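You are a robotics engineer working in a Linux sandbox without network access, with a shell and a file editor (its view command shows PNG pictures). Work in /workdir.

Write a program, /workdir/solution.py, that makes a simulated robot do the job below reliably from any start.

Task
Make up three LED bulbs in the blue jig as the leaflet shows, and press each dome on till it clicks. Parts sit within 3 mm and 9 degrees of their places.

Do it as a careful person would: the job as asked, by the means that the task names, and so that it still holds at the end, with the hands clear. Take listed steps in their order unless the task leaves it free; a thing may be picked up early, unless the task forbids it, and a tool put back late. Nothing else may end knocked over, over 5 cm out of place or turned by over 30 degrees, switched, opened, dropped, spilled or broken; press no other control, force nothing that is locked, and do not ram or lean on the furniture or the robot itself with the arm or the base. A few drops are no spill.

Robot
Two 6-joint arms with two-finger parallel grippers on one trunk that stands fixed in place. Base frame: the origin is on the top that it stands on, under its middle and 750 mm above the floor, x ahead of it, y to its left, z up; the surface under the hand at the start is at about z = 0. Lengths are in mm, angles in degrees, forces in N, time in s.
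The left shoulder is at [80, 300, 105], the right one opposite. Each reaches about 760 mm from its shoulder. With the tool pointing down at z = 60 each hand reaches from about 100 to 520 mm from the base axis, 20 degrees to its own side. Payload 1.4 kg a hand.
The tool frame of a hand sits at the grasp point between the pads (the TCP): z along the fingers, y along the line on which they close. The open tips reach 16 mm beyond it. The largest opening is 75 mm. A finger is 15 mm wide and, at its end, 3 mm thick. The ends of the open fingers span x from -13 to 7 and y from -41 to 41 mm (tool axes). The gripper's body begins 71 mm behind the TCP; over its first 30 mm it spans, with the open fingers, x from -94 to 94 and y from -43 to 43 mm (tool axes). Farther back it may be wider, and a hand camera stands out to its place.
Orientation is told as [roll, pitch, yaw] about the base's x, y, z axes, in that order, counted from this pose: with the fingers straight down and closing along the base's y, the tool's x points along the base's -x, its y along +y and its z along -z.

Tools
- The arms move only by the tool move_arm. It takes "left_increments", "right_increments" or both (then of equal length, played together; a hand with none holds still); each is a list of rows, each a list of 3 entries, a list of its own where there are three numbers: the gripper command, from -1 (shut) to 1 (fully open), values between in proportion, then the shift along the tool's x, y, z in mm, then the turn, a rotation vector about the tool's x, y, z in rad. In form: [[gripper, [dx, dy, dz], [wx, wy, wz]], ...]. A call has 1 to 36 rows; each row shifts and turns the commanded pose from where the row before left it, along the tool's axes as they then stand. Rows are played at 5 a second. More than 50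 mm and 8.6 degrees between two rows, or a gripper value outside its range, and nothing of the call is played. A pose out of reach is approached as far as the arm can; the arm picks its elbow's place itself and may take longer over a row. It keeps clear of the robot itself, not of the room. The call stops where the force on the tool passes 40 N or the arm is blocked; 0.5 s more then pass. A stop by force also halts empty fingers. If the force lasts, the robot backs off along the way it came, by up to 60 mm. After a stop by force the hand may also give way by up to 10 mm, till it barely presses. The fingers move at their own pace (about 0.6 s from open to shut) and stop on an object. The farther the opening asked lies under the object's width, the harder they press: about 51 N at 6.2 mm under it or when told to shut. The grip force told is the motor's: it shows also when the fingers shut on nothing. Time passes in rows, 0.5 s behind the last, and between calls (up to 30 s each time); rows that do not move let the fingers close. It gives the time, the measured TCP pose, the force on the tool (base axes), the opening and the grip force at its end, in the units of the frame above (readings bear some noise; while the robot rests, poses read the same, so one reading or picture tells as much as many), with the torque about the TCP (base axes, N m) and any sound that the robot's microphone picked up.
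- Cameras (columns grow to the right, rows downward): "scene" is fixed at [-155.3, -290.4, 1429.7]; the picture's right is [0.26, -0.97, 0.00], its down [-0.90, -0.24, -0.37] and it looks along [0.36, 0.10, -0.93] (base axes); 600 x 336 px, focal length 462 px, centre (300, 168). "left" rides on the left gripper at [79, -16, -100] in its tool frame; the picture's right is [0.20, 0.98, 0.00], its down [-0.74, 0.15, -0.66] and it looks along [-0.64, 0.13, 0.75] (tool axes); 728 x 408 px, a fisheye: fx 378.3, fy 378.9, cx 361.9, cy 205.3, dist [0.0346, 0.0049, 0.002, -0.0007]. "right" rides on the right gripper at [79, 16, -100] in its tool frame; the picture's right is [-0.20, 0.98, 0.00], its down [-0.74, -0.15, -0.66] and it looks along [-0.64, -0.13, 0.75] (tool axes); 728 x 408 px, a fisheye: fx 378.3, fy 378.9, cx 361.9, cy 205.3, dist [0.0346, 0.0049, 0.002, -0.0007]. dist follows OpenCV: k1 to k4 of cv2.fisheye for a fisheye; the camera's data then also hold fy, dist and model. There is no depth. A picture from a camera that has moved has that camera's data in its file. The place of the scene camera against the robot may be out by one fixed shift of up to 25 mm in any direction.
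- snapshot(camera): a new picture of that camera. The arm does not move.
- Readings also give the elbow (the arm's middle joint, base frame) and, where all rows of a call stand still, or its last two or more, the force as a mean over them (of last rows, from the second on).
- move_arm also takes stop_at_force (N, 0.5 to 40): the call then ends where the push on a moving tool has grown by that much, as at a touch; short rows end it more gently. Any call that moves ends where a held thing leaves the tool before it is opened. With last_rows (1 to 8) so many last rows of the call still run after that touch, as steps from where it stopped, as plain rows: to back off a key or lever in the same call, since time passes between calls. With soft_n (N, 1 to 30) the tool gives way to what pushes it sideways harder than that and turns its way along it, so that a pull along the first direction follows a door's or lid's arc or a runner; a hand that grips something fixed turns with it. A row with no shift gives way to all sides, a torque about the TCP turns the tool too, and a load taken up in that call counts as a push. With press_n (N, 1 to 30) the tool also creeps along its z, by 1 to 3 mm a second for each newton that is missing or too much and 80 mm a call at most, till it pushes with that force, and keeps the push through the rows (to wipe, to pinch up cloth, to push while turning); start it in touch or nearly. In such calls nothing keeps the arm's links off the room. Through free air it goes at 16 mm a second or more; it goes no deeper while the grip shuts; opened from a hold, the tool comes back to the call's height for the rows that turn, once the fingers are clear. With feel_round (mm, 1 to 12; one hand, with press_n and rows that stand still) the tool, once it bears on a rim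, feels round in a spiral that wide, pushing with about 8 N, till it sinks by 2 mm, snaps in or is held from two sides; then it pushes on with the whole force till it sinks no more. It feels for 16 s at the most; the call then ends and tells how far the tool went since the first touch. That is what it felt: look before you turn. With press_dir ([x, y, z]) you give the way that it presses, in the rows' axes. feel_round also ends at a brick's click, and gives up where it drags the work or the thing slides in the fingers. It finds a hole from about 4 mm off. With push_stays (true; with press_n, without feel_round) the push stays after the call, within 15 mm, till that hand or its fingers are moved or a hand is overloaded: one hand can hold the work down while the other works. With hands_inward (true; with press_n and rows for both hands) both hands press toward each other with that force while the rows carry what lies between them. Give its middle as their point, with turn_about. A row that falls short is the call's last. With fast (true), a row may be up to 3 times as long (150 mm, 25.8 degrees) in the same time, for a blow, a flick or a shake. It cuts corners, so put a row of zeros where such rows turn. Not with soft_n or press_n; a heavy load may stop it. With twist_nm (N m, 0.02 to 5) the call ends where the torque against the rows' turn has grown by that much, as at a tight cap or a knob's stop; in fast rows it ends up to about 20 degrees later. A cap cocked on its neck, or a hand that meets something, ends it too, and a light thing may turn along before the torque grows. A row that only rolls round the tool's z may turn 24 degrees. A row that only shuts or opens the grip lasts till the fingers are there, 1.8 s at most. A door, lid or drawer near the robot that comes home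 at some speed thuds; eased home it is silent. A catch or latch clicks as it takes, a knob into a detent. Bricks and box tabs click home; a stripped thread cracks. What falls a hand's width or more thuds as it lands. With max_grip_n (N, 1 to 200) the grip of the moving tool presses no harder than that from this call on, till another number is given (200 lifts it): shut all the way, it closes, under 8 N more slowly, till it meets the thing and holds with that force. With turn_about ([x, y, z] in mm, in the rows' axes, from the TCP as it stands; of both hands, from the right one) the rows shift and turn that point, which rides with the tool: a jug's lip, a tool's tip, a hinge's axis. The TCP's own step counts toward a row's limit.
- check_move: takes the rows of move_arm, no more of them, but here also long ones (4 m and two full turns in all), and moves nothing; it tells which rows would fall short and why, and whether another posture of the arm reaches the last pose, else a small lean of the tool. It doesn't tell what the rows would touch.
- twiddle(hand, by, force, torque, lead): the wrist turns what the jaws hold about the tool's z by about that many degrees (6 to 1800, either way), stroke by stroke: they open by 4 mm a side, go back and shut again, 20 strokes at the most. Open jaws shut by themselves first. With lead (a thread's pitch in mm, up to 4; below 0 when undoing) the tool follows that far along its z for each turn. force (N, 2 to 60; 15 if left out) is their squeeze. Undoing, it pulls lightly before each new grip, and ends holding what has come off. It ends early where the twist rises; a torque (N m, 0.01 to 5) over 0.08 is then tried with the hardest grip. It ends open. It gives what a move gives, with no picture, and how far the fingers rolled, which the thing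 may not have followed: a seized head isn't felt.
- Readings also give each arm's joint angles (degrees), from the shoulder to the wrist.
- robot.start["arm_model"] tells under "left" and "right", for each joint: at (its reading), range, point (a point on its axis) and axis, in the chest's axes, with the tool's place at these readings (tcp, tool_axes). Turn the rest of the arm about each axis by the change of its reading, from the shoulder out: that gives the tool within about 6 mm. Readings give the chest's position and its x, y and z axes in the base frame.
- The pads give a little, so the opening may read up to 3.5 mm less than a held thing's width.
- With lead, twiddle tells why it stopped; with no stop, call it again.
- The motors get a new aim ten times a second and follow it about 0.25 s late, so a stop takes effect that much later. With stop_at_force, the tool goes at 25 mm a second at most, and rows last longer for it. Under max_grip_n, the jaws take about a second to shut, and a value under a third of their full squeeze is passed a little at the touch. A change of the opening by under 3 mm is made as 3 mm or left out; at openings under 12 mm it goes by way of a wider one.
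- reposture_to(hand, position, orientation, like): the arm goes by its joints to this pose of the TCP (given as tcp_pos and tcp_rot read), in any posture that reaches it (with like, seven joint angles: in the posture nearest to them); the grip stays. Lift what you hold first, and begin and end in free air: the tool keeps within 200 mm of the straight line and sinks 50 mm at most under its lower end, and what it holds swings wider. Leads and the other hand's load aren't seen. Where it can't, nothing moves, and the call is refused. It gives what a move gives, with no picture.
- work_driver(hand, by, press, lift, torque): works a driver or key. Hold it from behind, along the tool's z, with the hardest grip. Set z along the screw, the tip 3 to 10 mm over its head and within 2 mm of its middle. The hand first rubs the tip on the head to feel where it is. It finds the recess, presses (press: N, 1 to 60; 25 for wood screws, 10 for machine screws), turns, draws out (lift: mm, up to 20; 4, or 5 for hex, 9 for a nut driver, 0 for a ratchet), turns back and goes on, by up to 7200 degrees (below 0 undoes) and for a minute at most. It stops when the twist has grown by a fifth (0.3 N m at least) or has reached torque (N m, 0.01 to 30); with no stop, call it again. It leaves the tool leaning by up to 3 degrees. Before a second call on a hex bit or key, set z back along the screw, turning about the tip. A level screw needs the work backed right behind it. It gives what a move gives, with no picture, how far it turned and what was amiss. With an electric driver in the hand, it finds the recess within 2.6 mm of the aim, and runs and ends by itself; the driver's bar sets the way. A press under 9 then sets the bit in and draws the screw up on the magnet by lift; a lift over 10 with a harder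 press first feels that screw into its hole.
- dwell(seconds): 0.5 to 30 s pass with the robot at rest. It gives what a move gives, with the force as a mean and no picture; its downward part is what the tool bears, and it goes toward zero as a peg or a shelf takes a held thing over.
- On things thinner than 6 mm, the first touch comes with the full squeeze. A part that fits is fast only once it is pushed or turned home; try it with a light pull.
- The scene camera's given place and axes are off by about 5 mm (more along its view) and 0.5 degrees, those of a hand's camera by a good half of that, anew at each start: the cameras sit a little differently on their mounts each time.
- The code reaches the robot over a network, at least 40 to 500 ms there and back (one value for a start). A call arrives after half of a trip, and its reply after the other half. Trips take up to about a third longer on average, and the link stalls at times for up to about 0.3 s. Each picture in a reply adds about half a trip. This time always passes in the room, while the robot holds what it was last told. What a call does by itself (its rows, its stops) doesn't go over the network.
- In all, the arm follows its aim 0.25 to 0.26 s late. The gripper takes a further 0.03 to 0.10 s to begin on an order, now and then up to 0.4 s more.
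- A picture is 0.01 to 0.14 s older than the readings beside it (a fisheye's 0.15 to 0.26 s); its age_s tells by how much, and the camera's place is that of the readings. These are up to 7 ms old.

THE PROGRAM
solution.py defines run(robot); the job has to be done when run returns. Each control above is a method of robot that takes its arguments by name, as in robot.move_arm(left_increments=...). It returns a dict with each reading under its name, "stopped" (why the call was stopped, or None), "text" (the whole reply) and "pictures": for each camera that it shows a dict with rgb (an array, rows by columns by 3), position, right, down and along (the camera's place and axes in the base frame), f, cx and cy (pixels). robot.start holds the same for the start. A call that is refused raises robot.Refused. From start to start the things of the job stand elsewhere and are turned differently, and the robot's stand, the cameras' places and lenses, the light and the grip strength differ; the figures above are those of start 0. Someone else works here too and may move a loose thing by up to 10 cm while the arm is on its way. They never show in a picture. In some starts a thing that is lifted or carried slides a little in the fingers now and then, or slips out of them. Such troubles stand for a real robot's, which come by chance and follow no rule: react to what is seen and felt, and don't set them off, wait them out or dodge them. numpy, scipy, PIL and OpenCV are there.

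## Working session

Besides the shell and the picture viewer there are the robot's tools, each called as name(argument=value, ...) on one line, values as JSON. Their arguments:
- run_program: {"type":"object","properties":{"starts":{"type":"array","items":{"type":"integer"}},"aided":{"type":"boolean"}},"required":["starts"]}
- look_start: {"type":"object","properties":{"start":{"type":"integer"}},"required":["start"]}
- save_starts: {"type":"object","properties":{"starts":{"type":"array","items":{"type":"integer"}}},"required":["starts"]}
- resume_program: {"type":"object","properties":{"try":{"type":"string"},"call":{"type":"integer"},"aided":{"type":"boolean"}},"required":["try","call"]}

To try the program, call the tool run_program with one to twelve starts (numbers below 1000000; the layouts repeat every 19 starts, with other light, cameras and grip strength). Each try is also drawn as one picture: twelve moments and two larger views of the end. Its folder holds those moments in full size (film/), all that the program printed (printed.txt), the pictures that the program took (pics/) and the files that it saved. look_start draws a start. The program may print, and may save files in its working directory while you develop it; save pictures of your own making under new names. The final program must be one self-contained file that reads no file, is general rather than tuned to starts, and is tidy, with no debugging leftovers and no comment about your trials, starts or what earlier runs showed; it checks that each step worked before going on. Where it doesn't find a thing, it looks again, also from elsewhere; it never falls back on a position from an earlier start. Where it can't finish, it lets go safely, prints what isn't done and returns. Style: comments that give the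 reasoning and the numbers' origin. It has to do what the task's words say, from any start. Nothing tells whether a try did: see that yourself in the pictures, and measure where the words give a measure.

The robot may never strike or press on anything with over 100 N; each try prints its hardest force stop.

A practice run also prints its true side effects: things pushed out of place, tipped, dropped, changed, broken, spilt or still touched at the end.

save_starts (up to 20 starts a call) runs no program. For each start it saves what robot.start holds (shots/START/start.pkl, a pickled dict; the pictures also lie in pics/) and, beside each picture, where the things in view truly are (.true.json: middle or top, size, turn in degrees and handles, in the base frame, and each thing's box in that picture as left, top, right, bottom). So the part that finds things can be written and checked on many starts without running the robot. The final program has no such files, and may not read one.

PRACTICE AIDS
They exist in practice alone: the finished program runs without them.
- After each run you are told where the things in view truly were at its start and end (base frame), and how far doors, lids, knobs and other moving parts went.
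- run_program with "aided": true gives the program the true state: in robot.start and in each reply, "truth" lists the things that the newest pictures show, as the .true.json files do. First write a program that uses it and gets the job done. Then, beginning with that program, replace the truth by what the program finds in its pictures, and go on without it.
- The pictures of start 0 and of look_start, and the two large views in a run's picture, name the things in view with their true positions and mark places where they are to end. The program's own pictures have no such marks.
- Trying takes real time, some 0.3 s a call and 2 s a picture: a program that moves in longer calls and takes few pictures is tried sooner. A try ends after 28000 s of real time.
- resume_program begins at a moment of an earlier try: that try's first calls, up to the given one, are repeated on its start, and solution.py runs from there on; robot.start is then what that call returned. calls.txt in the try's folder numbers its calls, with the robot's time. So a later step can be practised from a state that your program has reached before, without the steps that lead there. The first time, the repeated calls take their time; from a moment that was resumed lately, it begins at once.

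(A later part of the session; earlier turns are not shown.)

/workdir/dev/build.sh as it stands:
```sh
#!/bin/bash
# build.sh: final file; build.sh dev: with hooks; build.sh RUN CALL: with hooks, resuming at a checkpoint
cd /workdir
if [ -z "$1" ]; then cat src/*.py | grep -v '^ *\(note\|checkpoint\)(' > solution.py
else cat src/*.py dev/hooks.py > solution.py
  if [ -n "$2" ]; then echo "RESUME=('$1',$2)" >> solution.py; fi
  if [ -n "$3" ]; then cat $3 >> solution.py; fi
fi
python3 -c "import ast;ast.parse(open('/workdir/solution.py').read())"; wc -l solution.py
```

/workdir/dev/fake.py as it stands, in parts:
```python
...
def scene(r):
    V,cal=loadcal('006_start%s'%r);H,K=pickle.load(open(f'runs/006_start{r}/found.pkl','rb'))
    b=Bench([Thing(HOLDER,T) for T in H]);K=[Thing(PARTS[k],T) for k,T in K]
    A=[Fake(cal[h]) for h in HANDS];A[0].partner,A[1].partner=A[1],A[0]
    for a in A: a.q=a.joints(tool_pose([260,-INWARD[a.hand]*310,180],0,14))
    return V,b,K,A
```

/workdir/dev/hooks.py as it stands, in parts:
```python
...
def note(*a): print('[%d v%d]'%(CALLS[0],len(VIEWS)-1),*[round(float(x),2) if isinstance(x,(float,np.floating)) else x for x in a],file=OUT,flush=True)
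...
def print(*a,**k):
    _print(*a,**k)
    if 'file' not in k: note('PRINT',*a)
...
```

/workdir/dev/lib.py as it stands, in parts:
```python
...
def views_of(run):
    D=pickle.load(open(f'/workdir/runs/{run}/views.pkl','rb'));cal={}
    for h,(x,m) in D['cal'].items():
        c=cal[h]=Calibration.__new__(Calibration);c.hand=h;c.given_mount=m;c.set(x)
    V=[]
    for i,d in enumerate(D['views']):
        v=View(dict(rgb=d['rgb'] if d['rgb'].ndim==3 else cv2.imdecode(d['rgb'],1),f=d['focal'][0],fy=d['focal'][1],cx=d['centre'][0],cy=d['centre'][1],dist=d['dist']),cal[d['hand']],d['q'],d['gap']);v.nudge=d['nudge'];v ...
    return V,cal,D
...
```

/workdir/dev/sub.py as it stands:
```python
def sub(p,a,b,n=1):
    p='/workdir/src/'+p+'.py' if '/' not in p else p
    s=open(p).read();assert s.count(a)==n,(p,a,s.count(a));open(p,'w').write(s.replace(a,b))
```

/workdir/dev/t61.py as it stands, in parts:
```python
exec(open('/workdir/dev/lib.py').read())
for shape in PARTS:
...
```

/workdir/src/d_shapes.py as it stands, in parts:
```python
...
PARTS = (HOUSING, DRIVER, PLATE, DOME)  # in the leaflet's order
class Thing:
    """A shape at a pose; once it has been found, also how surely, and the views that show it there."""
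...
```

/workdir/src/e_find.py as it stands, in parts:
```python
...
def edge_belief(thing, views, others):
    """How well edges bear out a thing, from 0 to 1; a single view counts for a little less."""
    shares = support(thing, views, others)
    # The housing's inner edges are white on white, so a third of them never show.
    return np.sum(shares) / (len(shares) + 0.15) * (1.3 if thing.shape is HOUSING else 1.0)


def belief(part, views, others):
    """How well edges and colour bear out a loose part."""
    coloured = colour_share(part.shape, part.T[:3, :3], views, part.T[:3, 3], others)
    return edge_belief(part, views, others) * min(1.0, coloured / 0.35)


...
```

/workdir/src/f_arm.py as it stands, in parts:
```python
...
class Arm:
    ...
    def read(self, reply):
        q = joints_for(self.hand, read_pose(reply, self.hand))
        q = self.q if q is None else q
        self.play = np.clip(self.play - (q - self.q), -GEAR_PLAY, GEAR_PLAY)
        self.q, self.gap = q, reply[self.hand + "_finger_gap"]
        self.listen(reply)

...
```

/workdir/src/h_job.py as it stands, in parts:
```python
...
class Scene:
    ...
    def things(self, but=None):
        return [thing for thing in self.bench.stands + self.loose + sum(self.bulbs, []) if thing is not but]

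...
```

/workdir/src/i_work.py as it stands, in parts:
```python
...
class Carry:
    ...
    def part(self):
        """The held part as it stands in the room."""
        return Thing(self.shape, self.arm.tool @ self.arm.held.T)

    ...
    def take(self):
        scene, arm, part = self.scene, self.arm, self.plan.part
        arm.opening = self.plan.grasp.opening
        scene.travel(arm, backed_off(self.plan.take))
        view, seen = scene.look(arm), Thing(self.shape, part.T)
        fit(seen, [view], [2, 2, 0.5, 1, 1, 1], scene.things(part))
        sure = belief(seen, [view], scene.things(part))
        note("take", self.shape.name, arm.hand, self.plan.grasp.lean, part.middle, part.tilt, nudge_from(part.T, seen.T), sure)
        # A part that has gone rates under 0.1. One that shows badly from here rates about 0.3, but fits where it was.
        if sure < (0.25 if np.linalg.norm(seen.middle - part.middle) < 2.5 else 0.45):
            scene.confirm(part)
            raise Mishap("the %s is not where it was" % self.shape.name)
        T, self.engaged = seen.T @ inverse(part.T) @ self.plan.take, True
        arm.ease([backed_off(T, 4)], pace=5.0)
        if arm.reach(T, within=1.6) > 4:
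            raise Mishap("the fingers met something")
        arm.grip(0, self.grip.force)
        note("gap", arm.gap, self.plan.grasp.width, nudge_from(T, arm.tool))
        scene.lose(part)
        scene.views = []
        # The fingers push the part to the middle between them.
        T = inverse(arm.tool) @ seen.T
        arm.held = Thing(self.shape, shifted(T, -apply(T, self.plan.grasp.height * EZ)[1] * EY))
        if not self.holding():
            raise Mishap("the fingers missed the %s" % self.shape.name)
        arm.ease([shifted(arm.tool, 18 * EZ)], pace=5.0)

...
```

```bash
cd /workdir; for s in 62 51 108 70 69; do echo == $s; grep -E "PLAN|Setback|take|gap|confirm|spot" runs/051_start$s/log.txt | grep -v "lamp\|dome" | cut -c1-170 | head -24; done
```

```text
== 62
[54 v24] PLAN housing left 2.69 lean 20 h 56.0 [245.15 338.89  45.25] 0.24 -> [304.4  10.1  40. ] 0.0
[56 v25] take housing left 20 [245.15 338.89  45.25] 0.24 [-0.73 -0.76  0.57 -0.46 -0.01  0.  ] 0.71
[60 v25] gap 54.2 55.6 [ 0.13  0.62  0.02  0.07 -0.1  -0.14]
[62 v25] PRINT Setback: stopped in row 6 (left hand): the held thing left the tool; the commanded pose is now the measured one
[67 v26] spot housing [285.45 298.61  22.  ] [248. 321.  45.] t0 0.76
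[71 v28] confirm housing 0.73 [248.14 320.99  45.23] 0.13
[73 v28] PLAN housing left 5.37 lean 20 h 56.0 [248.14 320.99  45.23] 0.13 -> [304.4  10.1  40. ] 0.0
[75 v29] take housing left 20 [248.14 320.99  45.23] 0.13 [-0.11 -0.36 -0.01 -0.19  0.05 -0.  ] 0.64
[79 v29] gap 53.9 55.6 [-0.6   0.4  -0.13  0.17  0.13  0.21]
[94 v31] PLAN housing right 3.13 lean 20 h 56.0 [217.47 106.72  44.98] 0.41 -> [ 307.95 -179.97   40.  ] 0.0
[96 v32] take housing right 20 [217.47 106.72  44.98] 0.41 [-0.17 -0.17 -0.09  0.42  0.07 -0.  ] 0.8
[101 v32] gap 54.2 55.6 [ 0.23 -0.6  -1.22 -0.13  0.04 -0.26]
[116 v34] PLAN housing left 5.69 lean 80 h 56.0 [381.59 401.43  19.49] 73.69 -> [238.46  -5.73  22.92] 74.0
[118 v35] take housing left 80 [381.59 401.43  19.49] 73.69 [-0.29 -0.5   1.34 -0.69 -0.04 -0.  ] 0.93
[122 v35] gap 54.6 55.6 [-0.24 -0.31 -0.04 -0.14 -0.09 -0.06]
[131 v37] spot housing [230.92 -37.86  32.1 ] [234. -39.  31.] t75 0.98
[136 v39] confirm housing 0.9 [233.98 -39.    31.66] 74.35
[138 v39] PLAN housing right 6.78 lean -40 h 56.0 [233.98 -39.    31.66] 74.35 -> [ 233.05 -186.34   12.  ] 0.0
[140 v40] take housing right -40 [233.98 -39.    31.66] 74.35 [ 0.07  1.1  -1.22 -0.86  0.28  0.29] 0.68
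[145 v40] gap 53.5 55.6 [ 0.9   1.25  0.71  0.14 -0.14 -0.03]
[154 v42] spot housing [ 232.74 -187.4    43.81]
[158 v44] confirm housing 0.74 [ 232.6  -187.42   44.45] 0.23
[160 v44] PLAN housing right 3.62 lean 20 h 56.0 [ 232.6  -187.42   44.45] 0.23 -> [306.15 -85.    40.  ] 0.0
[162 v45] take housing right 20 [ 232.6  -187.42   44.45] 0.23 [-0.6  -0.25  0.31 -0.18  0.27 -0.  ] 0.77
== 51
[54 v24] PLAN housing left 6.16 lean 30 h 56.0 [272.67 133.2   45.09] 0.58 -> [308.24 -95.44  40.  ] 0.0
[56 v25] take housing left 30 [272.67 133.2   45.09] 0.58 [-0.51  0.69  0.35  0.39  0.16 -0.  ] 0.68
[60 v25] gap 54.0 55.6 [ 1.07 -0.17  0.45 -0.16 -0.18  0.  ]
[74 v27] PLAN housing right 5.32 lean 30 h 56.0 [386.68  87.1   45.22] 0.69 -> [ 308.17 -190.66   40.  ] 0.0
[76 v28] take housing right 30 [386.68  87.1   45.22] 0.69 [-1.68 -0.49  0.62 -0.07  1.26 -0.  ] 0.64
[84 v28] gap 54.2 55.6 [-0.17  0.14 -0.79 -0.16  0.1  -0.17]
[99 v30] PLAN housing left 4.01 lean 20 h 56.0 [473.27 118.99  45.34] 1.72 -> [233.34 -40.56  12.  ] 0.0
[101 v31] take housing left 20 [473.27 118.99  45.34] 1.72 [-1.56  0.62  0.25  0.13  1.69  0.  ] 0.79
[106 v31] gap 53.8 55.6 [ 0.2  -0.92  0.45 -0.12 -0.15 -0.09]
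[115 v33] spot housing [233.88 -40.81  45.37] [235. -40.  45.] t0 0.77
[120 v35] confirm housing 0.69 [235.01 -40.63  44.98] 0.3
[122 v35] PLAN housing right 1.28 lean 20 h 56.0 [235.01 -40.63  44.98] 0.3 -> [ 307.98 -285.9    40.  ] 0.0
[124 v36] take housing right 20 [235.01 -40.63  44.98] 0.3 [-0.73  0.06  0.34  0.05 -0.13  0.  ] 0.64
[128 v36] gap 54.5 55.6 [ 0.78 -0.48  0.01  0.01  0.05  0.02]
[143 v38] PLAN driver board left 4.58 lean 30 h 18.0 [456.42 203.5   25.49] 2.89 -> [308.24 -95.44  80.  ] 0.0
[145 v39] take driver board left 30 [456.42 203.5   25.49] 2.89 [ 0.33 -0.13 -0.35 -1.75 -0.53 -0.09] 0.83
[151 v39] gap 8.9 9.6 [-0.73 -0.4  -1.81 -0.07  0.3  -0.23]
[168 v41] PLAN driver board right 4.86 lean 10 h 18.0 [ 438.55 -163.     25.57] 0.28 -> [ 307.98 -285.9    80.  ] 0.0
[170 v42] take driver board right 10 [ 438.55 -163.     25.57] 0.28 [ 0.09  0.49 -0.36 -0.45  0.39 -0.  ] 0.72
[175 v42] gap 9.1 9.6 [-0.81  0.17 -2.46 -0.25  0.37  0.11]
[193 v44] PLAN driver board left 25.05 lean -80 h 0.6 [170.87 152.58   9.76] 115.44 -> [442.22 -49.73  27.09] 113.0
[195 v45] take driver board left -80 [170.87 152.58   9.76] 115.44 [-1.1  -0.11 -0.21 -0.77  3.25  1.55] 0.69
[199 v45] gap 29.8 31.2 [ 0.01  0.27 -0.24 -0.11 -0.04 -0.33]
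[209 v47] spot driver board [434.09 -41.72  22.71] [435. -42.  22.] t112 0.73
== 108
[54 v24] PLAN housing left 4.16 lean 30 h 56.0 [272.22 133.36  44.94] 0.27 -> [308.03 -95.37  40.  ] 0.0
[56 v25] take housing left 30 [272.22 133.36  44.94] 0.27 [-0.35  0.51  0.34  0.23  0.02 -0.  ] 0.72
[60 v25] gap 54.1 55.6 [ 0.1  -0.79 -0.4  -0.02  0.17 -0.21]
[76 v27] PLAN housing right 5.14 lean 30 h 56.0 [386.44  87.3   45.04] 0.45 -> [ 308.04 -190.61   40.  ] 0.0
[78 v28] take housing right 30 [386.44  87.3   45.04] 0.45 [-1.44 -0.74  0.61 -0.22  0.97 -0.  ] 0.71
[82 v28] gap 54.3 55.6 [ 0.19 -0.46  1.08  0.18  0.08  0.06]
[98 v30] PLAN housing left 4.01 lean 20 h 56.0 [472.8  119.49  45.37] 1.56 -> [233.04 -40.61  12.  ] 0.0
[100 v31] take housing left 20 [472.8  119.49  45.37] 1.56 [-1.52  0.38  0.63 -0.07  1.67  0.  ] 0.8
[104 v31] gap 53.8 55.6 [-0.3  -0.59 -0.13 -0.18 -0.13 -0.09]
[113 v33] spot housing [234.15 -42.8   45.91] [236. -43.  45.] t0 0.78
[118 v35] confirm housing 0.74 [235.29 -43.21  45.07] 0.25
[120 v35] PLAN housing right 3.09 lean 20 h 56.0 [235.29 -43.21  45.07] 0.25 -> [ 308.03 -285.85   40.  ] 0.0
[122 v36] take housing right 20 [235.29 -43.21  45.07] 0.25 [-0.52 -0.19  0.28  0.08  0.19 -0.  ] 0.74
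[127 v36] gap 53.8 55.6 [ 0.53  0.18  0.45 -0.11 -0.13 -0.15]
[142 v38] PLAN driver board left 4.38 lean 30 h 18.0 [456.05 204.01  25.43] 2.57 -> [308.03 -95.37  80.  ] 0.0
[144 v39] take driver board left 30 [456.05 204.01  25.43] 2.57 [ 0.29 -0.28 -0.23 -1.52 -0.62 -0.08] 0.82
[148 v39] gap 8.7 9.6 [ 0.07 -0.71  1.14 -0.09 -0.19  0.16]
[164 v41] PLAN driver board right 4.81 lean 10 h 18.0 [ 438.45 -162.71   25.63] 0.81 -> [ 308.04 -190.61   80.  ] 0.0
[166 v42] take driver board right 10 [ 438.45 -162.71   25.63] 0.81 [ 0.13  0.42 -0.44  0.44  0.13  0.01] 0.75
[170 v42] gap 8.5 9.6 [-0.85 -0.98 -0.02 -0.14  0.01  0.18]
[188 v44] PLAN driver board left 25.08 lean -80 h 0.6 [170.35 152.58   9.81] 115.56 -> [441.93 -49.5   27.09] 113.0
[190 v45] take driver board left -80 [170.35 152.58   9.81] 115.56 [-0.91 -0.02 -0.67 -0.66  3.06  1.3 ] 0.67
[194 v45] gap 29.4 31.2 [-0.49  0.3  -0.6   0.03  0.12 -0.06]
[203 v47] spot driver board [434.52 -42.01  25.07] [435. -43.  21.] t111 0.76
== 70
[62 v28] PLAN housing left 4.18 lean 30 h 56.0 [272.78 132.94  44.95] 0.51 -> [308.17 -95.72  40.  ] 0.0
[64 v29] take housing left 30 [272.78 132.94  44.95] 0.51 [-0.18 -1.31 -0.24  0.52  0.8  -0.01] 0.14
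[69 v31] confirm housing 0.14 [270.85 131.41  42.28] 5.24
[69 v31] PRINT Setback: the housing is not where it was
[72 v32] spot housing [272.78 132.94  22.  ] [344. 139.  36.] t64 0.94
[77 v34] confirm housing 0.86 [343.61 138.91  35.83] 63.89
[80 v34] PLAN housing left 6.67 lean 30 h 56.0 [473.18 118.68  45.42] 1.56 -> [308.17 -95.72  40.  ] 0.0
[82 v35] take housing left 30 [473.18 118.68  45.42] 1.56 [-1.72  0.36  0.55 -0.02  1.27 -0.  ] 0.78
[90 v35] gap 54.2 55.6 [-0.81  0.24 -1.4  -0.09  0.33  0.03]
[106 v37] PLAN housing right 5.32 lean 30 h 56.0 [386.81  86.72  45.11] 0.58 -> [ 308.07 -190.89   40.  ] 0.0
[108 v38] take housing right 30 [386.81  86.72  45.11] 0.58 [-1.55 -0.53  0.35  0.03  1.02 -0.  ] 0.67
[116 v38] gap 54.2 55.6 [-0.13 -1.   -1.01 -0.21  0.18 -0.14]
[130 v40] PLAN housing right 6.95 lean 30 h 56.0 [343.61 138.91  35.83] 63.89 -> [ 472.94 -291.11   12.  ] 0.0
[132 v41] take housing right 30 [343.61 138.91  35.83] 63.89 [-0.04 -0.22  0.92  0.14 -0.36  0.33] 0.84
[137 v41] gap 53.8 55.6 [ 0.24 -0.86  0.81 -0.42 -0.28  0.13]
[147 v43] spot housing [ 474.23 -291.21   45.41] [ 472. -291.   46.] t0 0.67
[151 v45] confirm housing 0.72 [ 473.71 -291.17   44.56] 0.65
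[153 v45] PLAN housing right 2.01 lean 20 h 56.0 [ 473.71 -291.17   44.56] 0.65 -> [ 307.94 -286.13   40.  ] 0.0
[155 v46] take housing right 20 [ 473.71 -291.17   44.56] 0.65 [-0.52  1.27  0.7   1.23  0.25 -0.01] 0.7
[160 v46] gap 54.2 55.6 [ 0.99 -0.05 -0.3  -0.11 -0.13 -0.06]
[175 v48] PLAN driver board left 4.58 lean 30 h 18.0 [456.5  203.22  25.48] 3.13 -> [308.17 -95.72  80.  ] 0.0
[177 v49] take driver board left 30 [456.5  203.22  25.48] 3.13 [ 0.4  -0.38 -0.48 -1.93 -0.58 -0.11] 0.82
[181 v49] gap 9.0 9.6 [-0.09 -0.52  1.2  -0.2  -0.15  0.06]
[197 v51] PLAN driver board right 5.06 lean 10 h 18.0 [ 438.43 -163.12   25.69] 0.7 -> [ 308.07 -190.89   80.  ] 0.0
== 69
[54 v24] PLAN housing right 4.57 lean 30 h 56.0 [221.86 175.44  44.87] 0.2 -> [ 327.1  -277.02   40.  ] 0.0
[56 v25] take housing right 30 [221.86 175.44  44.87] 0.2 [-0.23 -1.31  0.74 -0.12 -0.1  -0.  ] 0.79
[61 v25] gap 54.2 55.6 [ 0.41  0.83 -0.96  0.15  0.06  0.07]
[75 v27] PLAN housing left 9.03 lean 30 h 56.0 [447.76 121.43  45.06] 1.21 -> [321.97 -87.3   40.  ] 0.0
[77 v28] take housing left 30 [447.76 121.43  45.06] 1.21 [-0.54  0.02 -0.2  -0.06  1.05 -0.  ] 0.74
[83 v28] gap 54.2 55.6 [-0.35  1.03 -2.14  0.08  0.31 -0.11]
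[102 v32] PLAN housing right 3.1 lean 20 h 56.0 [ 213.81 -116.28   44.97] 0.52 -> [ 324.54 -182.18   40.  ] 0.0
[104 v33] take housing right 20 [ 213.81 -116.28   44.97] 0.52 [ 0.09  0.47 -0.74  0.56  0.09  0.  ] 0.76
[109 v33] gap 53.8 55.6 [ 0.23  0.42 -1.38 -0.22  0.15 -0.03]
[123 v35] PLAN driver board right 2.78 lean 20 h 18.0 [468.19 -81.41  25.36] 1.13 -> [ 324.54 -182.18   80.  ] 0.0
[125 v36] take driver board right 20 [468.19 -81.41  25.36] 1.13 [-0.22  0.93 -0.46  1.32  0.54  0.03] 0.77
[129 v36] gap 8.6 9.6 [ 0.14 -0.04  0.57  0.08 -0.17 -0.01]
[144 v38] PLAN driver board right 1.05 lean 20 h 18.0 [246.24  50.73  25.43] 1.32 -> [321.97 -87.3   80.  ] 0.0
[146 v39] take driver board right 20 [246.24  50.73  25.43] 1.32 [ 0.62  0.78 -0.76  0.71 -1.   -0.01] 0.84
[150 v39] gap 8.8 9.6 [-0.17  0.65 -0.07  0.08 -0.02 -0.03]
[167 v41] PLAN driver board left 10.11 lean 110 h 18.0 [393.03 292.23   9.51] 116.15 -> [392.51 111.14  27.09] 113.0
[169 v42] take driver board left 110 [393.03 292.23   9.51] 116.15 [ 0.18 -0.28 -0.48  1.11  0.58  1.3 ] 0.8
[173 v42] gap 8.8 9.6 [ 0.41 -0.44 -0.25 -0.03  0.03  0.06]
[183 v44] spot driver board [402.08 119.1   22.86] [404. 121.  18.] t114 0.76 [395. 109.  26.] t178 0.52
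[187 v46] confirm driver board 0.76 [402.75 118.86  21.28] 114.48
[189 v46] PLAN driver board left 29.92 lean 90 h 0.6 [402.75 118.86  21.28] 114.48 -> [241.12 -26.65  22.03] 40.0
[191 v47] take driver board left 90 [402.75 118.86  21.28] 114.48 [ 0.09  0.26  0.05 -0.89  1.35  0.35] 0.83
[196 v47] gap 29.5 31.2 [ 0.19 -0.33  0.16 -0.17  0.17  0.01]
[205 v49] spot driver board [245.29 -34.65  31.57] [240. -21.  25.] t3 0.70
```

```bash
cd /workdir; grep -E "found|PLAN|Setback|take|gap|confirm|spot|pins" runs/051_start73/log.txt | cut -c1-260 | head -40
```

```text
[52 v24] found ho [213. 109.  45.] t0 0.83 ho [206.  -8.  45.] t0 0.79 dr [375. 214.  26.] t0 0.86 dr [ 447. -189.   26.] t0 0.85 dr [485. 133.  26.] t1 0.77 la [ 293. -403.   26.] t0 0.86 la [ 292. -478.   26.] t0 0.84 la [ 291. -553.   26.] t0 0.83 do [ 203.
[52 v24] pins -62.99 0.32
[54 v24] PLAN housing right 1.31 lean 20 h 56.0 [213.28 108.93  45.07] 0.17 -> [308.68 -98.1   40.  ] 0.0
[56 v25] take housing right 20 [213.28 108.93  45.07] 0.17 [-0.46 -0.67  0.25 -0.18  0.06 -0.  ] 0.77
[63 v25] gap 53.8 55.6 [ 0.28  0.59 -0.94 -0.03  0.09 -0.01]
[75 v27] pins -39.09 0.19
[77 v28] pins -42.09 0.31
[79 v28] PLAN housing right 1.05 lean 20 h 56.0 [206.29  -8.09  44.93] 0.2 -> [ 307.04 -193.09   40.  ] 0.0
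[81 v29] take housing right 20 [206.29  -8.09  44.93] 0.2 [-0.14 -0.12 -0.24  0.25  0.12 -0.  ] 0.78
[85 v29] gap 53.9 55.6 [-0.44  0.51  0.17  0.23  0.07  0.18]
[100 v31] PLAN housing left 19.39 lean -60 h 56.0 [227.7  281.62  19.57] 74.06 -> [393.76 -94.57  12.  ] 0.0
[102 v32] take housing left -60 [227.7  281.62  19.57] 74.06 [0.03 0.61 0.21 0.61 0.28 0.51] 0.0
[106 v34] confirm housing 0.89 [227.5  281.63  19.78] 73.59
[106 v34] PRINT Setback: the housing is not where it was
[108 v34] PLAN housing left 28.57 lean -60 h 56.0 [227.5  281.63  19.78] 73.59 -> [394.64 -44.57  12.  ] 0.0
[110 v35] take housing left -60 [227.5  281.63  19.78] 73.59 [-0.05  0.45  0.44  0.1   0.05  0.08] 0.36
[114 v35] gap 53.4 55.6 [ 0.39  0.19 -0.08 -0.01  0.11  0.26]
[123 v37] spot housing [395.39 -44.72  44.5 ] [395. -46.  44.] t0 0.57
[128 v39] confirm housing 0.86 [395.38 -45.86  44.86] 0.69
[128 v39] pins -72.02 0.37
[130 v39] PLAN housing right 1.38 lean 20 h 56.0 [395.38 -45.86  44.86] 0.69 -> [ 305.36 -288.01   40.  ] 0.0
[132 v40] take housing right 20 [395.38 -45.86  44.86] 0.69 [-0.63  0.41 -0.07  0.44  0.58 -0.  ] 0.83
[137 v40] gap 54.0 55.6 [ 0.06 -0.61 -0.36 -0.08 -0.01 -0.1 ]
[152 v42] PLAN driver board left 4.42 lean 30 h 18.0 [374.58 214.35  25.72] 0.48 -> [308.68 -98.1   80.  ] 0.0
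[154 v43] take driver board left 30 [374.58 214.35  25.72] 0.48 [ 0.64 -0.11 -0.35 -0.7  -2.17 -0.02] 0.81
[158 v43] gap 8.8 9.6 [-0.19 -0.32 -1.03 -0.07  0.14  0.09]
[175 v45] PLAN driver board right 4.18 lean 10 h 18.0 [ 447.21 -188.66   25.72] 0.95 -> [ 305.36 -288.01   80.  ] 0.0
[177 v46] take driver board right 10 [ 447.21 -188.66   25.72] 0.95 [ 0.29  0.23 -0.61  0.32  0.08  0.01] 0.79
[181 v46] gap 8.5 9.6 [-0.56 -0.21 -0.44  0.1   0.14 -0.06]
[197 v48] PLAN driver board left 8.06 lean 30 h 18.0 [484.54 133.17  25.61] 1.05 -> [433.76 -95.27  12.  ] 0.0
[199 v49] take driver board left 30 [484.54 133.17  25.61] 1.05 [ 0.17 -0.13 -0.15 -0.6  -1.25 -0.02] 0.73
[203 v49] gap 9.0 9.6 [-0.95 -0.1  -0.22  0.09  0.02 -0.14]
[213 v51] spot driver board [435.87 -96.16  27.71] [436. -95.  25.] t3 0.76
[218 v53] confirm driver board 0.84 [435.63 -94.58  25.87] 0.24
[220 v53] PLAN driver board right 2.9 lean 10 h 18.0 [435.63 -94.58  25.87] 0.24 -> [ 307.04 -193.09   80.  ] 0.0
[222 v54] take driver board right 10 [435.63 -94.58  25.87] 0.24 [ 1.93  0.46  0.07 -0.03 -0.15 -0.  ] 0.0
[227 v56] confirm driver board 0.0 [435.68 -93.95  26.6 ] 3.37
[227 v56] PRINT Setback: the driver board is not where it was
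[230 v57] spot driver board [435.63 -94.58  22.  ] [461.   1.  25.] t0 0.79
[235 v59] confirm driver board 0.8 [461.03   0.73  25.56] 0.41
```

```bash
cd /workdir; ls runs/051_start73/ runs/051_start73/pics | head -90 | tr '\n' ' '; cat dev/hooks.py; cat dev/mont.py | head -20
```

```text
runs/051_start73/: calls.txt film film.png log.txt pics printed.txt solution.py views.pkl  runs/051_start73/pics: 000_left.json 000_left.png 000_right.json 000_right.png 000_scene.json 000_scene.png 002_right.json 002_right.png 005_right.json 005_right.png 008_right.json 008_right.png 010_right.json 010_right.png 013_right.json 013_right.png 016_right.json 016_right.png 018_right.json 018_right.png 021_right.json 021_right.png 024_right.json 024_right.png 026_right.json 026_right.png 029_right.json 029_right.png 031_right.json 031_right.png 034_right.json 034_right.png 036_right.json 036_right.png 040_left.json 040_left.png 043_left.json 043_left.png 045_left.json 045_left.png 048_left.json 048_left.png 051_left.json 051_left.png 054_left.json 054_left.png 056_left.json 056_left.png 059_left.json 059_left.png 061_left.json 061_left.png 064_left.json 064_left.png 066_left.json 066_left.png 073_right.json 073_right.png 086_right.json 086_right.png 097_right.json 097_right.png 099_right.json 099_right.png 104_right.json 104_right.png 112_right.json 112_right.png 122_right.json 122_right.png 128_left.json 128_left.png 131_left.json 131_left.png 133_left.json 133_left.png 138_left.json 138_left.png 146_left.json 

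# ---- development hooks
import pickle,os,time,traceback
np.set_printoptions(precision=2,suppress=True,linewidth=200)
NOW=[0];VIEWS=[];LOG=[];CALLS=[0];OUT=open('log.txt','w');TRUTH=[None];JOB=[None];RESUME=None
def note(*a): print('[%d v%d]'%(CALLS[0],len(VIEWS)-1),*[round(float(x),2) if isinstance(x,(float,np.floating)) else x for x in a],file=OUT,flush=True)
_print=print
def print(*a,**k):
    _print(*a,**k)
    if 'file' not in k: note('PRINT',*a)
_look=Arm.look
def _l(self,*a,**k):
    v=_look(self,*a,**k);v.index=len(VIEWS);v.marks=[];v.truth=TRUTH[0];v.call=CALLS[0];VIEWS.append(v)
    for o in VIEWS[:-30]: o._steepness=o._edge_map=None;o._masks={}
    return v
Arm.look=_l
_fit=fit
def fit(thing,views,*a,**k):
    _fit(thing,views,*a,**k)
    if len(views)==1 and hasattr(views[0],'marks'): views[0].marks.append((thing.shape.name,thing.T.copy()))
class Counted:
    def __init__(s,r):
        s._r=r;s.start=r.start;s.Refused=r.Refused
        if len(r.start.get('pictures',{}))<3: s.start=dict(r.start,pictures=pickle.load(open('/workdir/shots/0/start.pkl','rb'))['pictures'])
    def __getattr__(s,n):
        f=getattr(s._r,n)
        def g(**k):
            CALLS[0]+=1;r=f(**k);s.last=r;NOW[0]=r.get('time');TRUTH[0]=r.get('truth')
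            for key in r:
                if not key.startswith(('left_','right_','chest')) and 'joints allow' not in key and 'every row' not in key and 'would fall' not in key and key not in('taken','time','stopped','text','pictures','truth','head pan, tilt'): note('KEY',key,r[key])
            if r.get('stopped'): note('STOPPED',r['stopped'])
            return r
        return g
def vdict(v): return dict(rgb=cv2.imencode('.png',v.rgb)[1],hand=v.hand,q=v.q,gap=v.gap,nudge=v.nudge,T=v.T,focal=v.focal,centre=v.centre,dist=v.dist,marks=v.marks,truth=v.truth,call=v.call)
STATES={}
def dump():
    pickle.dump(dict(views=[vdict(v) for v in VIEWS],cal={v.hand:(v.calibration.values,v.calibration.given_mount) for v in VIEWS},states=STATES,log=LOG),open('views.pkl','wb'))
SHAPES={s.name:s for s in (*PARTS,HOLDER,CUP,PEDESTAL)}
def checkpoint(job):
    sc=job.scene
    if sc.bench is None: return
    th=lambda t:None if t is None else dict(t.__dict__,shape=t.shape.name,views=[v.index for v in t.views])
    if 'grain' not in STATES: STATES['grain']=(sc.grain.detail,sc.grain.weight,sc.grain.corner)
    STATES[CALLS[0]]=pickle.dumps(dict(vain={k.name:v for k,v in job.vain_searches.items()},n=len(VIEWS),holders=[th(t) for t in sc.bench.holders],loose=[th(t) for t in sc.loose],bulbs=[[th(t) for t in b] for b in sc.bulbs],views=[v.index for v in sc.views],
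        rest={k:v for k,v in sc.__dict__.items() if k not in('arms','loose','bulbs','views','grain','bench')},
        arms=[dict({k:v for k,v in a.__dict__.items() if k not in('robot','partner','calibration','held','reply')},held=th(a.held)) for a in sc.arms]))
    note('CHECKPOINT',CALLS[0],'cpu %.0f'%time.process_time(),'sim',NOW[0])
def load_state(job,run,call):
    D=pickle.load(open('/workdir/runs/%s/views.pkl'%run,'rb'));S=pickle.loads(D['states'][call]);sc=job.scene;cal={}
    for a in sc.arms:
        v,a.calibration.given_mount=D['cal'][a.hand];a.calibration.set(v);cal[a.hand]=a.calibration
    for i,d in enumerate(D['views'][:S['n']]):
        v=View(dict(rgb=cv2.imdecode(d['rgb'],1),f=d['focal'][0],fy=d['focal'][1],cx=d['centre'][0],cy=d['centre'][1],dist=d['dist']),cal[d['hand']],d['q'],d['gap']);v.nudge=d['nudge'];v.place();v.index=i;v.marks=d['marks'];v.truth=d['truth'];v.call=d['call'];VIEWS.append(v)
    def th(d):
        if d is None: return None
        t=Thing(SHAPES[d['shape']],d['T']);t.__dict__.update({k:v for k,v in d.items() if k!='shape'});t.views=[VIEWS[i] for i in t.views];return t
    CALLS[0]=call;sc.grain=Grain(*D['states']['grain']);sc.bench=Bench([th(t) for t in S['holders']]);sc.loose=[th(t) for t in S['loose']];sc.bulbs=[[h]+[th(t) for t in b if t['shape']!='holder'] for h,b in zip(sc.bench.holders,S['bulbs'])]
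    sc.views=[VIEWS[i] for i in S['views']];sc.__dict__.update(S['rest'])
    for a,d in zip(sc.arms,S['arms']): d['held']=th(d['held']);a.__dict__.update(d)
    job.vain_searches.update({SHAPES[k]:v for k,v in S.get('vain',{}).items()})
def rd(a): r=a.reply;return np.array(r[a.hand+'_contact_force'])
def run(robot):
    job=Job(Counted(robot))
    if RESUME: load_state(job,*RESUME)
    try: job.work()
    except Exception:
        note('CRASH',traceback.format_exc());raise
    finally: dump()
import sys,cv2,numpy as np,os
# mont.py out cols scale rot files...
out,cols,scale,rot=sys.argv[1],int(sys.argv[2]),float(sys.argv[3]),int(sys.argv[4])
ims=[]
for f in sys.argv[5:]:
    im=cv2.imread(f)
    if rot: im=cv2.rotate(im,cv2.ROTATE_180)
    im=cv2.resize(im,None,fx=scale,fy=scale,interpolation=cv2.INTER_CUBIC if scale>1 else cv2.INTER_AREA)
    cv2.putText(im,os.path.basename(f)[:-4],(5,18),0,0.55,(0,0,255),2); ims.append(im)
H=max(i.shape[0] for i in ims);W=max(i.shape[1] for i in ims)
ims=[cv2.copyMakeBorder(i,0,H-i.shape[0],0,W-i.shape[1],0) for i in ims]
while len(ims)%cols: ims.append(ims[0]*0)
cv2.imwrite(out,np.vstack([np.hstack(ims[i:i+cols]) for i in range(0,len(ims),cols)]))
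```

```bash
cd /workdir; python3 dev/mont.py v/l16.png 2 0.9 0 runs/051_start73/pics/128_left.png runs/051_start73/pics/138_left.png
```

```text
(no output)
```

View /workdir/v/l16.png

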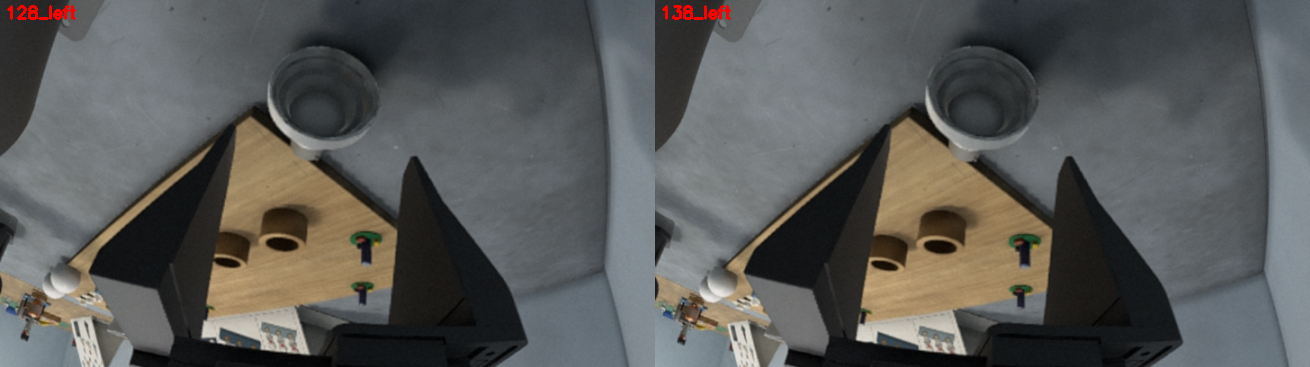

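```bash
cd /workdir; sed -n 30,80p dev/lib.py; cat > dev/t62.py <<'E'
exec(open('/workdir/dev/lib.py').read())
import re,os
SH={s.name:s for s in PARTS}
for run in sorted(glob.glob('runs/05[01]_start*')+glob.glob('runs/049_start*')):
    if not os.path.exists(run+'/views.pkl'): continue
    V=views_of(os.path.basename(run))
    V=V[0] if isinstance(V,tuple) else V
    lo=[]
    for l in open(run+'/log.txt'):
        m=re.match(r'\[\d+ v(\d+)\] take (.*?) (left|right) .* (\S+)$',l)
        if not m: continue
        v=V[int(m.group(1))];name,T=v.marks[0];t=Thing(SH[name],T)
        e=edge_belief(t,[v],[]);s=float(m.group(4))
        if s<0.55 or e<0.55: print(run,m.group(1),name,'belief',s,'edge %.2f'%e)
        v._steepness=v._edge_map=None;v._masks={}
E
python3 dev/t62.py
```

```text
    import warnings;warnings.simplefilter('ignore')
    return np.nan_to_num(np.nanmedian(S,0)).astype(np.uint8)
def views_of(run):
    D=pickle.load(open(f'/workdir/runs/{run}/views.pkl','rb'));cal={}
    for h,(x,m) in D['cal'].items():
        c=cal[h]=Calibration.__new__(Calibration);c.hand=h;c.given_mount=m;c.set(x)
    V=[]
    for i,d in enumerate(D['views']):
        v=View(dict(rgb=d['rgb'] if d['rgb'].ndim==3 else cv2.imdecode(d['rgb'],1),f=d['focal'][0],fy=d['focal'][1],cx=d['centre'][0],cy=d['centre'][1],dist=d['dist']),cal[d['hand']],d['q'],d['gap']);v.nudge=d['nudge'];v.place();v.truth=d.get('truth');v.call=d.get('call');v.index=i;V.append(v)
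    return V,cal,D
def tile(ims,cols,out='/workdir/v/a.png'):
    H=max(i.shape[0] for i in ims);W=max(i.shape[1] for i in ims)
    ims=[cv2.copyMakeBorder(i,0,H-i.shape[0],0,W-i.shape[1],0) for i in ims]
    while len(ims)%cols: ims.append(ims[0]*0)
    cv2.imwrite(out,np.vstack([np.hstack(ims[i:i+cols]) for i in range(0,len(ims),cols)])[:,:,::-1])
def zoom(v,c=None,half=None,size=400,marks=(),label='',gamma=True):
    """crop round pixel c, turned upright; marks: list of (uv array, colour)"""
    if c is None: k=size/728;M=np.array([[-k,0,727*k],[0,-k,407*k]]);sz=(size,int(408*k))
    else: k=size/(2*half);M=np.array([[-k,0,size/2+k*c[0]],[0,-k,size/2+k*c[1]]]);sz=(size,size)
    im=cv2.warpAffine(v.rgb if k>=1 else cv2.GaussianBlur(v.rgb,(0,0),.4/k),M,sz,flags=cv2.INTER_CUBIC)
    if gamma: g=np.log(0.5)/np.log(max(np.mean(im[im>0]) if im.any() else 99,5)/255);im=(255*(im/255.)**min(g,1)).astype(np.uint8)
    for uv,col in marks:
        for p in np.reshape(uv,(-1,2))@M[:,:2].T+M[:,2]:
            if np.isfinite(p).all() and abs(p).max()<5000: cv2.circle(im,tuple(np.round(p*16).astype(int).tolist()),14,col,-1,cv2.LINE_AA,4)
    cv2.putText(im,str(label),(4,16),0,.5,(255,0,0),1,cv2.LINE_AA);return imTraceback (most recent call last):
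  File "/workdir/dev/t62.py", line 12, in <module>
    v=V[int(m.group(1))];name,T=v.marks[0];t=Thing(SH[name],T)
                                ^^^^^^^
AttributeError: 'View' object has no attribute 'marks'. Did you mean: 'mask'?
```

```bash
cd /workdir; sed -i "s/V=views_of(os.path.basename(run))/V,_,D=views_of(os.path.basename(run))/; s/name,T=v.marks\[0\]/name,T=D['views'][v.index]['marks'][0]/" dev/t62.py; python3 dev/t62.py
```

```text
runs/049_start111 31 housing belief 0.37 edge 0.64
runs/049_start111 34 housing belief 0.36 edge 0.63
runs/050_start108 46 driver board belief 0.53 edge 0.53
runs/050_start73 31 housing belief 0.0 edge 0.62
runs/050_start73 34 housing belief 0.0 edge 0.61
runs/051_start108 73 dome belief 0.0 edge 0.01
runs/051_start51 67 dome belief 0.47 edge 0.47
runs/051_start51 70 dome belief 0.52 edge 0.52
runs/051_start62 48 driver board belief 0.65 edge 0.52
runs/051_start70 29 housing belief 0.14 edge 0.14
runs/051_start73 32 housing belief 0.0 edge 0.62
runs/051_start73 35 housing belief 0.36 edge 0.63
runs/051_start73 54 driver board belief 0.0 edge 0.01
```

```bash
cd /workdir; python3 - <<'E'
exec(open('dev/sub.py').read())
sub('i_work', """        sure = belief(seen, [view], scene.things(part))
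        note("take\"""", """        sure = edge_belief(seen, [view], scene.things(part))  # the hand's shadow may spoil the colours
        note("take\"""")
sub('i_work', """        # A part that has gone rates under 0.1. One that shows badly from here rates about 0.3, but fits where it was.
        if sure < (0.25 if np.linalg.norm(seen.middle - part.middle) < 2.5 else 0.45):
""", """        # A part that has gone rates under 0.2. One that shows badly from here rates about 0.5, but fits where it was.
        if sure < (0.35 if np.linalg.norm(seen.middle - part.middle) < 2.5 else 0.5):
""")
E
grep -h "\] take" runs/0[45]*/log.txt | awk '{print $NF}' | sort -n | head -60 | tr '\n' ' '; echo; grep -E "\] take.* 0\.(2|3|4)[0-9]*$" runs/0[45]*/log.txt | cut -c1-200; grep -n "belief(" src/*.py; cat src/b_camera.py | sed -n 1,177p
```

```text
0.0 0.0 0.0 0.0 0.0 0.0 0.0 0.0 0.0 0.0 0.0 0.0 0.0 0.01 0.07 0.14 0.24 0.34 0.35 0.36 0.36 0.37 0.4 0.45 0.45 0.47 0.47 0.49 0.51 0.51 0.52 0.52 0.52 0.52 0.53 0.53 0.53 0.53 0.53 0.56 0.56 0.56 0.57 0.57 0.57 0.57 0.58 0.58 0.58 0.59 0.59 0.59 0.59 0.59 0.6 0.6 0.6 0.61 0.61 0.61 
runs/040_start73/log.txt:[101 v34] take housing left -60 [227.61 282.1   19.53] 73.49 [ 0.08  0.01 -0.12  0.54  0.29  0.33] 0.35
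runs/042_start75/log.txt:[637 v159] take dome right -70 [510.85 -31.15  37.9 ] 102.02 [ 0.1  -0.03  2.31 -0.07 -0.85  0.58] 0.45
runs/042_start85/log.txt:[444 v95] take dome left -30 [ 246.82 -156.25   44.54] 59.26 [ 0.88 -0.01  0.01  0.   -0.01 -0.  ] 0.45
runs/042_start85/log.txt:[465 v100] take dome right 20 [445.15 -43.63  46.09] 16.27 [-0.13  1.32  0.32 -0.63  0.03 -0.04] 0.34
runs/049_start108/log.txt:[243 v57] take driver board left -110 [173.   151.77   8.22] 115.81 [ 0.03  1.12 -0.05 -0.05 -0.13  0.1 ] 0.47
runs/049_start111/log.txt:[97 v31] take housing left -60 [227.7  281.95  19.59] 74.01 [-0.23  0.53  0.64  0.22  0.07  0.29] 0.37
runs/049_start111/log.txt:[105 v34] take housing left -60 [227.58 282.1   19.98] 73.56 [-0.17  0.31  0.58 -0.08 -0.14  0.21] 0.36
runs/050_start111/log.txt:[56 v25] take housing right 20 [213.21 109.08  45.13] 0.19 [-0.78  0.2   0.02  0.36  1.66  0.  ] 0.24
runs/050_start111/log.txt:[94 v34] take housing left -60 [227.55 281.91  19.54] 74.02 [-0.43  0.32  0.51  0.23  0.18 -0.01] 0.4
runs/050_start51/log.txt:[189 v45] take driver board right -110 [170.74 152.41   9.82] 115.56 [-0.09  0.03  0.61  0.28 -2.93 -0.49] 0.49
runs/051_start51/log.txt:[322 v67] take dome right 20 [ 342.95 -627.7    35.51] 4.36 [-0.42  0.34  0.21 -0.11  0.22 -0.01] 0.47
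runs/051_start73/log.txt:[110 v35] take housing left -60 [227.5  281.63  19.78] 73.59 [-0.05  0.45  0.44  0.1   0.05  0.08] 0.36
src/e_find.py:157:def edge_belief(thing, views, others):
src/e_find.py:164:def belief(part, views, others):
src/e_find.py:167:    return edge_belief(part, views, others) * min(1.0, coloured / 0.35)
src/e_find.py:170:def seated_belief(part, views, others):
src/e_find.py:173:    return edge_belief(part, views, others) * (min(1.0, vote(views, yellow_mask, leds) / 0.1) if part.shape is PLATE else 1.0)
src/e_find.py:209:    return max(((belief(thing, near, others) * ok, thing) for thing, ok in zip(tries, afloat)), key=lambda pair: pair[0])
src/h_job.py:164:                rated.append((seated_belief(part, views, seat.met) - 0.05 * (share > 0), part))
src/i_work.py:44:        sure = edge_belief(seen, [view], scene.things(part))  # the hand's shadow may spoil the colours
src/i_work.py:74:        rated = [(max(edge_belief(part, [view], others) + 0.14, 0.45), part)]
src/i_work.py:80:            rated.append((edge_belief(part, [view], others), part))


# ----------------------------------------------------------------- cameras

BOARD_TOP = 12.0  # the wooden board's thickness

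# A finger in slices, from the tip back: z, the x of its two edges, and its thickness (tool axes, mm).
FINGER = np.array([[13.5, -3, 6.5, 2], [-8, -23, 8.5, 5], [-30, -45, 14, 10], [-42, -62, 17, 13], [-56, -92, 21, 17],
                   [-68, -92, 21, 17]])


def finger_blocks(gap):
    """The fingers and their carriages as convex blocks of corners, in tool axes."""
    slices = [[[x, side * (gap / 2 + t), z] for x in (x0, x1) for t in (0, thick)]
              for side in (1, -1) for z, x0, x1, thick in FINGER]
    blocks = [np.array(slices[k] + slices[k + 1]) for k in range(len(slices) - 1) if k != len(FINGER) - 1]
    return blocks + [np.array([[x, y, z] for x in (-94, 0) for y in (-45, 45) for z in (-57, -80)])]


class Calibration:
    """How one arm truly stands against its readings: joint offsets, the foot's pose and the camera's seat."""

    # What is expected before any picture, and how far off that may be (degrees and mm, in the order of `values`).
    # The spreads are those stated for the robot; the feet lean back by most of a degree, as measured on the board.
    EXPECTED = np.array([0, 0.4, 0.5, 0, 0, 0, 0, 0, -2, 0, -0.85, 0, 0, 0, 0, 0, 0, 0])
    SPREAD = np.array([1.5, 0.7, 0.7, 3, 3, 3, 1, 1.5, 2, 0.2, 0.4, 0.01, 2, 2, 4, 0.25, 0.25, 0.25])

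    def __init__(self, hand, start):
        self.hand = hand
        self.given_mount = inverse(read_pose(start, hand)) @ camera_pose(start["pictures"][hand])
        self.set(self.EXPECTED.copy())

    def set(self, values):
        self.values = values
        self.foot = nudged(pose(p=arm_base(self.hand)), values[6:12]) @ pose(p=-arm_base(self.hand))
        self.mount = self.given_mount @ nudged(pose(), values[12:])

    def tool(self, q):
        return self.foot @ forward(self.hand, q + self.values[:6])

    def joints(self, T):
        q = joints_for(self.hand, inverse(self.foot) @ T)
        return None if q is None else q - self.values[:6]


def camera_pose(picture):
    u, _, vt = np.linalg.svd(np.array([picture["right"], picture["down"], picture["along"]], float).T)
    return pose(u @ vt, picture["position"])


class View:
    """A hand camera's picture with its fisheye model, placed by the arm's calibration and a nudge of its own."""

    def __init__(self, picture, calibration, q, gap):
        self.rgb = np.asarray(picture["rgb"], np.uint8)
        self.hand, self.calibration, self.q, self.gap = calibration.hand, calibration, q, gap
        self.focal = np.array([picture["f"], picture["fy"]], float)
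        self.centre = np.array([picture["cx"], picture["cy"]], float)
        self.dist = np.asarray(picture["dist"], float)
        self.nudge = np.zeros(6)
        self._steepness, self._edge_map, self._masks = None, None, {}
        self.place()

    def place(self):
        self.T = nudged(self.calibration.tool(self.q) @ self.calibration.mount, self.nudge)
        self.eye, self._hand = self.T[:3, 3], None

    def _stretch(self, t):
        k, t2 = self.dist, t * t
        return 1 + t2 * (k[0] + t2 * (k[1] + t2 * (k[2] + t2 * k[3])))

    def pixels(self, local):
        r = np.hypot(local[..., 0], local[..., 1]) + 1e-9
        t = np.minimum(np.arctan2(r, local[..., 2]), 1.5)
        return local[..., :2] * (t * self._stretch(t) / r)[..., None] * self.focal + self.centre

    def project(self, points):
        return self.pixels((points - self.eye) @ self.T[:3, :3])

    def local_rays(self, uv):
        m = (np.asarray(uv, float) - self.centre) / self.focal
        t = d = np.hypot(m[..., 0], m[..., 1]) + 1e-12
        for _ in range(6):
            t = d / self._stretch(t)
        return np.concatenate([m * (np.sin(t) / d)[..., None], np.cos(t)[..., None]], -1)

    def rays(self, uv):
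        return self.local_rays(uv) @ self.T[:3, :3].T

    def on_plane(self, uv, z):
        d = self.rays(uv)
        return self.eye + d * ((z - self.eye[2]) / np.minimum(d[..., 2], -1e-3))[..., None]

    def hand_mask(self):
        if self._hand is None:
            self._hand = np.zeros(self.rgb.shape[:2], np.uint8)
            for block in finger_blocks(self.gap):
                edges = np.linspace(block[:, None], block[None], 6).reshape(-1, 3)
                outline = cv2.convexHull(self.pixels(apply(inverse(self.calibration.mount), edges)).astype(np.int32))
                cv2.fillConvexPoly(self._hand, outline, 1)
            self._hand = cv2.dilate(self._hand, cv2.getStructuringElement(cv2.MORPH_ELLIPSE, (13, 13)))
        return self._hand

    def mask(self, colour):
        if colour not in self._masks:
            self._masks[colour] = colour(self.rgb).astype(np.uint8)
        return self._masks[colour]

    def steepness(self):
        """Per pixel: the two terms that give the squared colour slope in any direction, and the brightness around."""
        if self._steepness is None:
            rgb = cv2.GaussianBlur(self.rgb.astype(np.float32), (0, 0), 0.7)
            # Hue counts for more than brightness, which shadows change too.
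            tones = rgb @ np.float32([[0.33, 1.0, 0.5], [0.34, 0.0, -1.0], [0.33, -1.0, 0.5]])
            x, y = cv2.Sobel(tones, -1, 1, 0, scale=1 / 8), cv2.Sobel(tones, -1, 0, 1, scale=1 / 8)
            terms = np.dstack([(x * x - y * y).sum(-1), (2 * x * y).sum(-1), cv2.blur(tones[..., 0], (7, 7))])
            self._steepness = np.clip(np.round(terms), -32767, 32767).astype(np.int16)  # dozens of views are kept at once
        return self._steepness

    def edge_map(self):
        """For eight directions across an edge, at half size: whether there is such an edge within four pixels, from 0 to 255."""
        if self._edge_map is None:
            a, b, light = cv2.split(self.steepness().astype(np.float32))
            layers = []
            for t in np.arange(8) * np.pi / 4:
                contrast = np.sqrt(np.maximum(a * np.cos(t) + b * np.sin(t) - 0.6 * np.hypot(a, b), 0) / 0.4)
                layer = np.clip(255 * (contrast / (0.05 * (40 + light)) - 0.4), 0, 255).astype(np.uint8)
                layers.append(cv2.dilate(layer, cv2.getStructuringElement(cv2.MORPH_ELLIPSE, (7, 7)))[::2, ::2])
            self._edge_map = np.array(layers)
        return self._edge_map

    def shows(self, point, border=4):
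        return bool(self.inside(self.project(point), border))

    def inside(self, uv, border=4):
        h, w = self.rgb.shape[:2]
        return (uv[..., 0] > border) & (uv[..., 0] < w - 1 - border) & (uv[..., 1] > border) & (uv[..., 1] < h - 1 - border)


def sample(image, uv):
    """Bilinear values of an image at pixel places of any shape; zero outside."""
    flat = np.asarray(uv, np.float32).reshape(-1, 2)
    count = len(flat)
    flat = np.vstack([flat, np.zeros((-count % 512 + 512, 2), np.float32)]).reshape(-1, 512, 2)
    values = cv2.remap(image, flat, None, cv2.INTER_LINEAR)
    return values.reshape((-1,) + image.shape[2:])[:count].reshape(uv.shape[:-1] + image.shape[2:])


def hsv(rgb):
    """Hue (degrees), saturation and value (0 to 1) of a lightly smoothed picture."""
    h, s, v = cv2.split(cv2.cvtColor(cv2.GaussianBlur(rgb.astype(np.float32) / 255, (0, 0), 1.0), cv2.COLOR_RGB2HSV))
    return h, s, v


def wood_mask(rgb):
    h, s, v = hsv(rgb)
    return (h > 15) & (h < 58) & (s > 0.24) & (v > 0.15)


def blue_mask(rgb):
    h, s, v = hsv(rgb)
    return (h > 190) & (h < 230) & (s > 0.24) & (v > 0.12)


def green_mask(rgb):
    h, s, v = hsv(rgb)
    return (h > 80) & (h < 170) & (s > 0.13) & (v > 0.08)  # seen from straight above, the glare pales it to 0.15


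def yellow_mask(rgb):
    h, s, v = hsv(rgb)
    return (h > 35) & (h < 70) & (s > 0.3) & (v > 0.2)


def pale_mask(rgb):
    _, s, v = hsv(rgb)
    return (s < 0.27) & (v > 0.25)
```

```bash
cd /workdir; sed -n 2,14p runs/050_start111/log.txt | cut -c1-200; sed -i 's/A part that has gone rates under 0.2\./A part that has gone rates under 0.25./' src/i_work.py; dev/build.sh; python3 dev/lint.py; mkdir -p old/v052; cp solution.py old/v052/; cp -r src old/v052/; md5sum solution.py; awk 'length>130' solution.py | wc -l; grep -n "note(\|checkpoint\|open(" solution.py
```

```text
[52 v24] found ho [213. 109.  45.] t0 0.86 ho [206.  -8.  45.] t0 0.84 dr [375. 215.  26.] t0 0.87 dr [ 447. -189.   26.] t1 0.86 dr [485. 133.  26.] t1 0.78 la [ 294. -403.   26.] t0 0.86 la [ 292. -
[52 v24] CHECKPOINT 52 cpu 66 sim 94.1
[52 v24] pins -63.01 0.54
[53 v24] vet right [206.52 109.69  71.31] [70.51 28.1  81.47 50.8  92.77  8.66]  
[54 v24] vet right [304.53 -95.23  98.82] [ 40.16   2.05 108.27  50.21  92.09   6.38]  
[54 v24] PLAN housing right 1.31 lean 20 h 56.0 [213.21 109.08  45.13] 0.19 -> [308.86 -98.03  40.  ] 0.0
[56 v25] take housing right 20 [213.21 109.08  45.13] 0.19 [-0.78  0.2   0.02  0.36  1.66  0.  ] 0.24
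[61 v27] confirm housing 0.18 [213.69 108.88  46.06] 5.66
[61 v27] PRINT Setback: the housing is not where it was
[63 v28] spot housing [213.21 109.08  22.  ] [262. 143.  31.] t74 1.01
[68 v30] confirm housing 0.93 [261.65 143.01  30.99] 73.94
[68 v30] pins -39.18 0.32
[69 v30] vet right [200.54  -7.87  71.44] [ 64.51   4.19 112.31  44.1   92.72   8.85]  
1897 solution.py
unused def run
[]
b3eab3e4bf26090ba5ed3a14cc4b3964  solution.py
0
```

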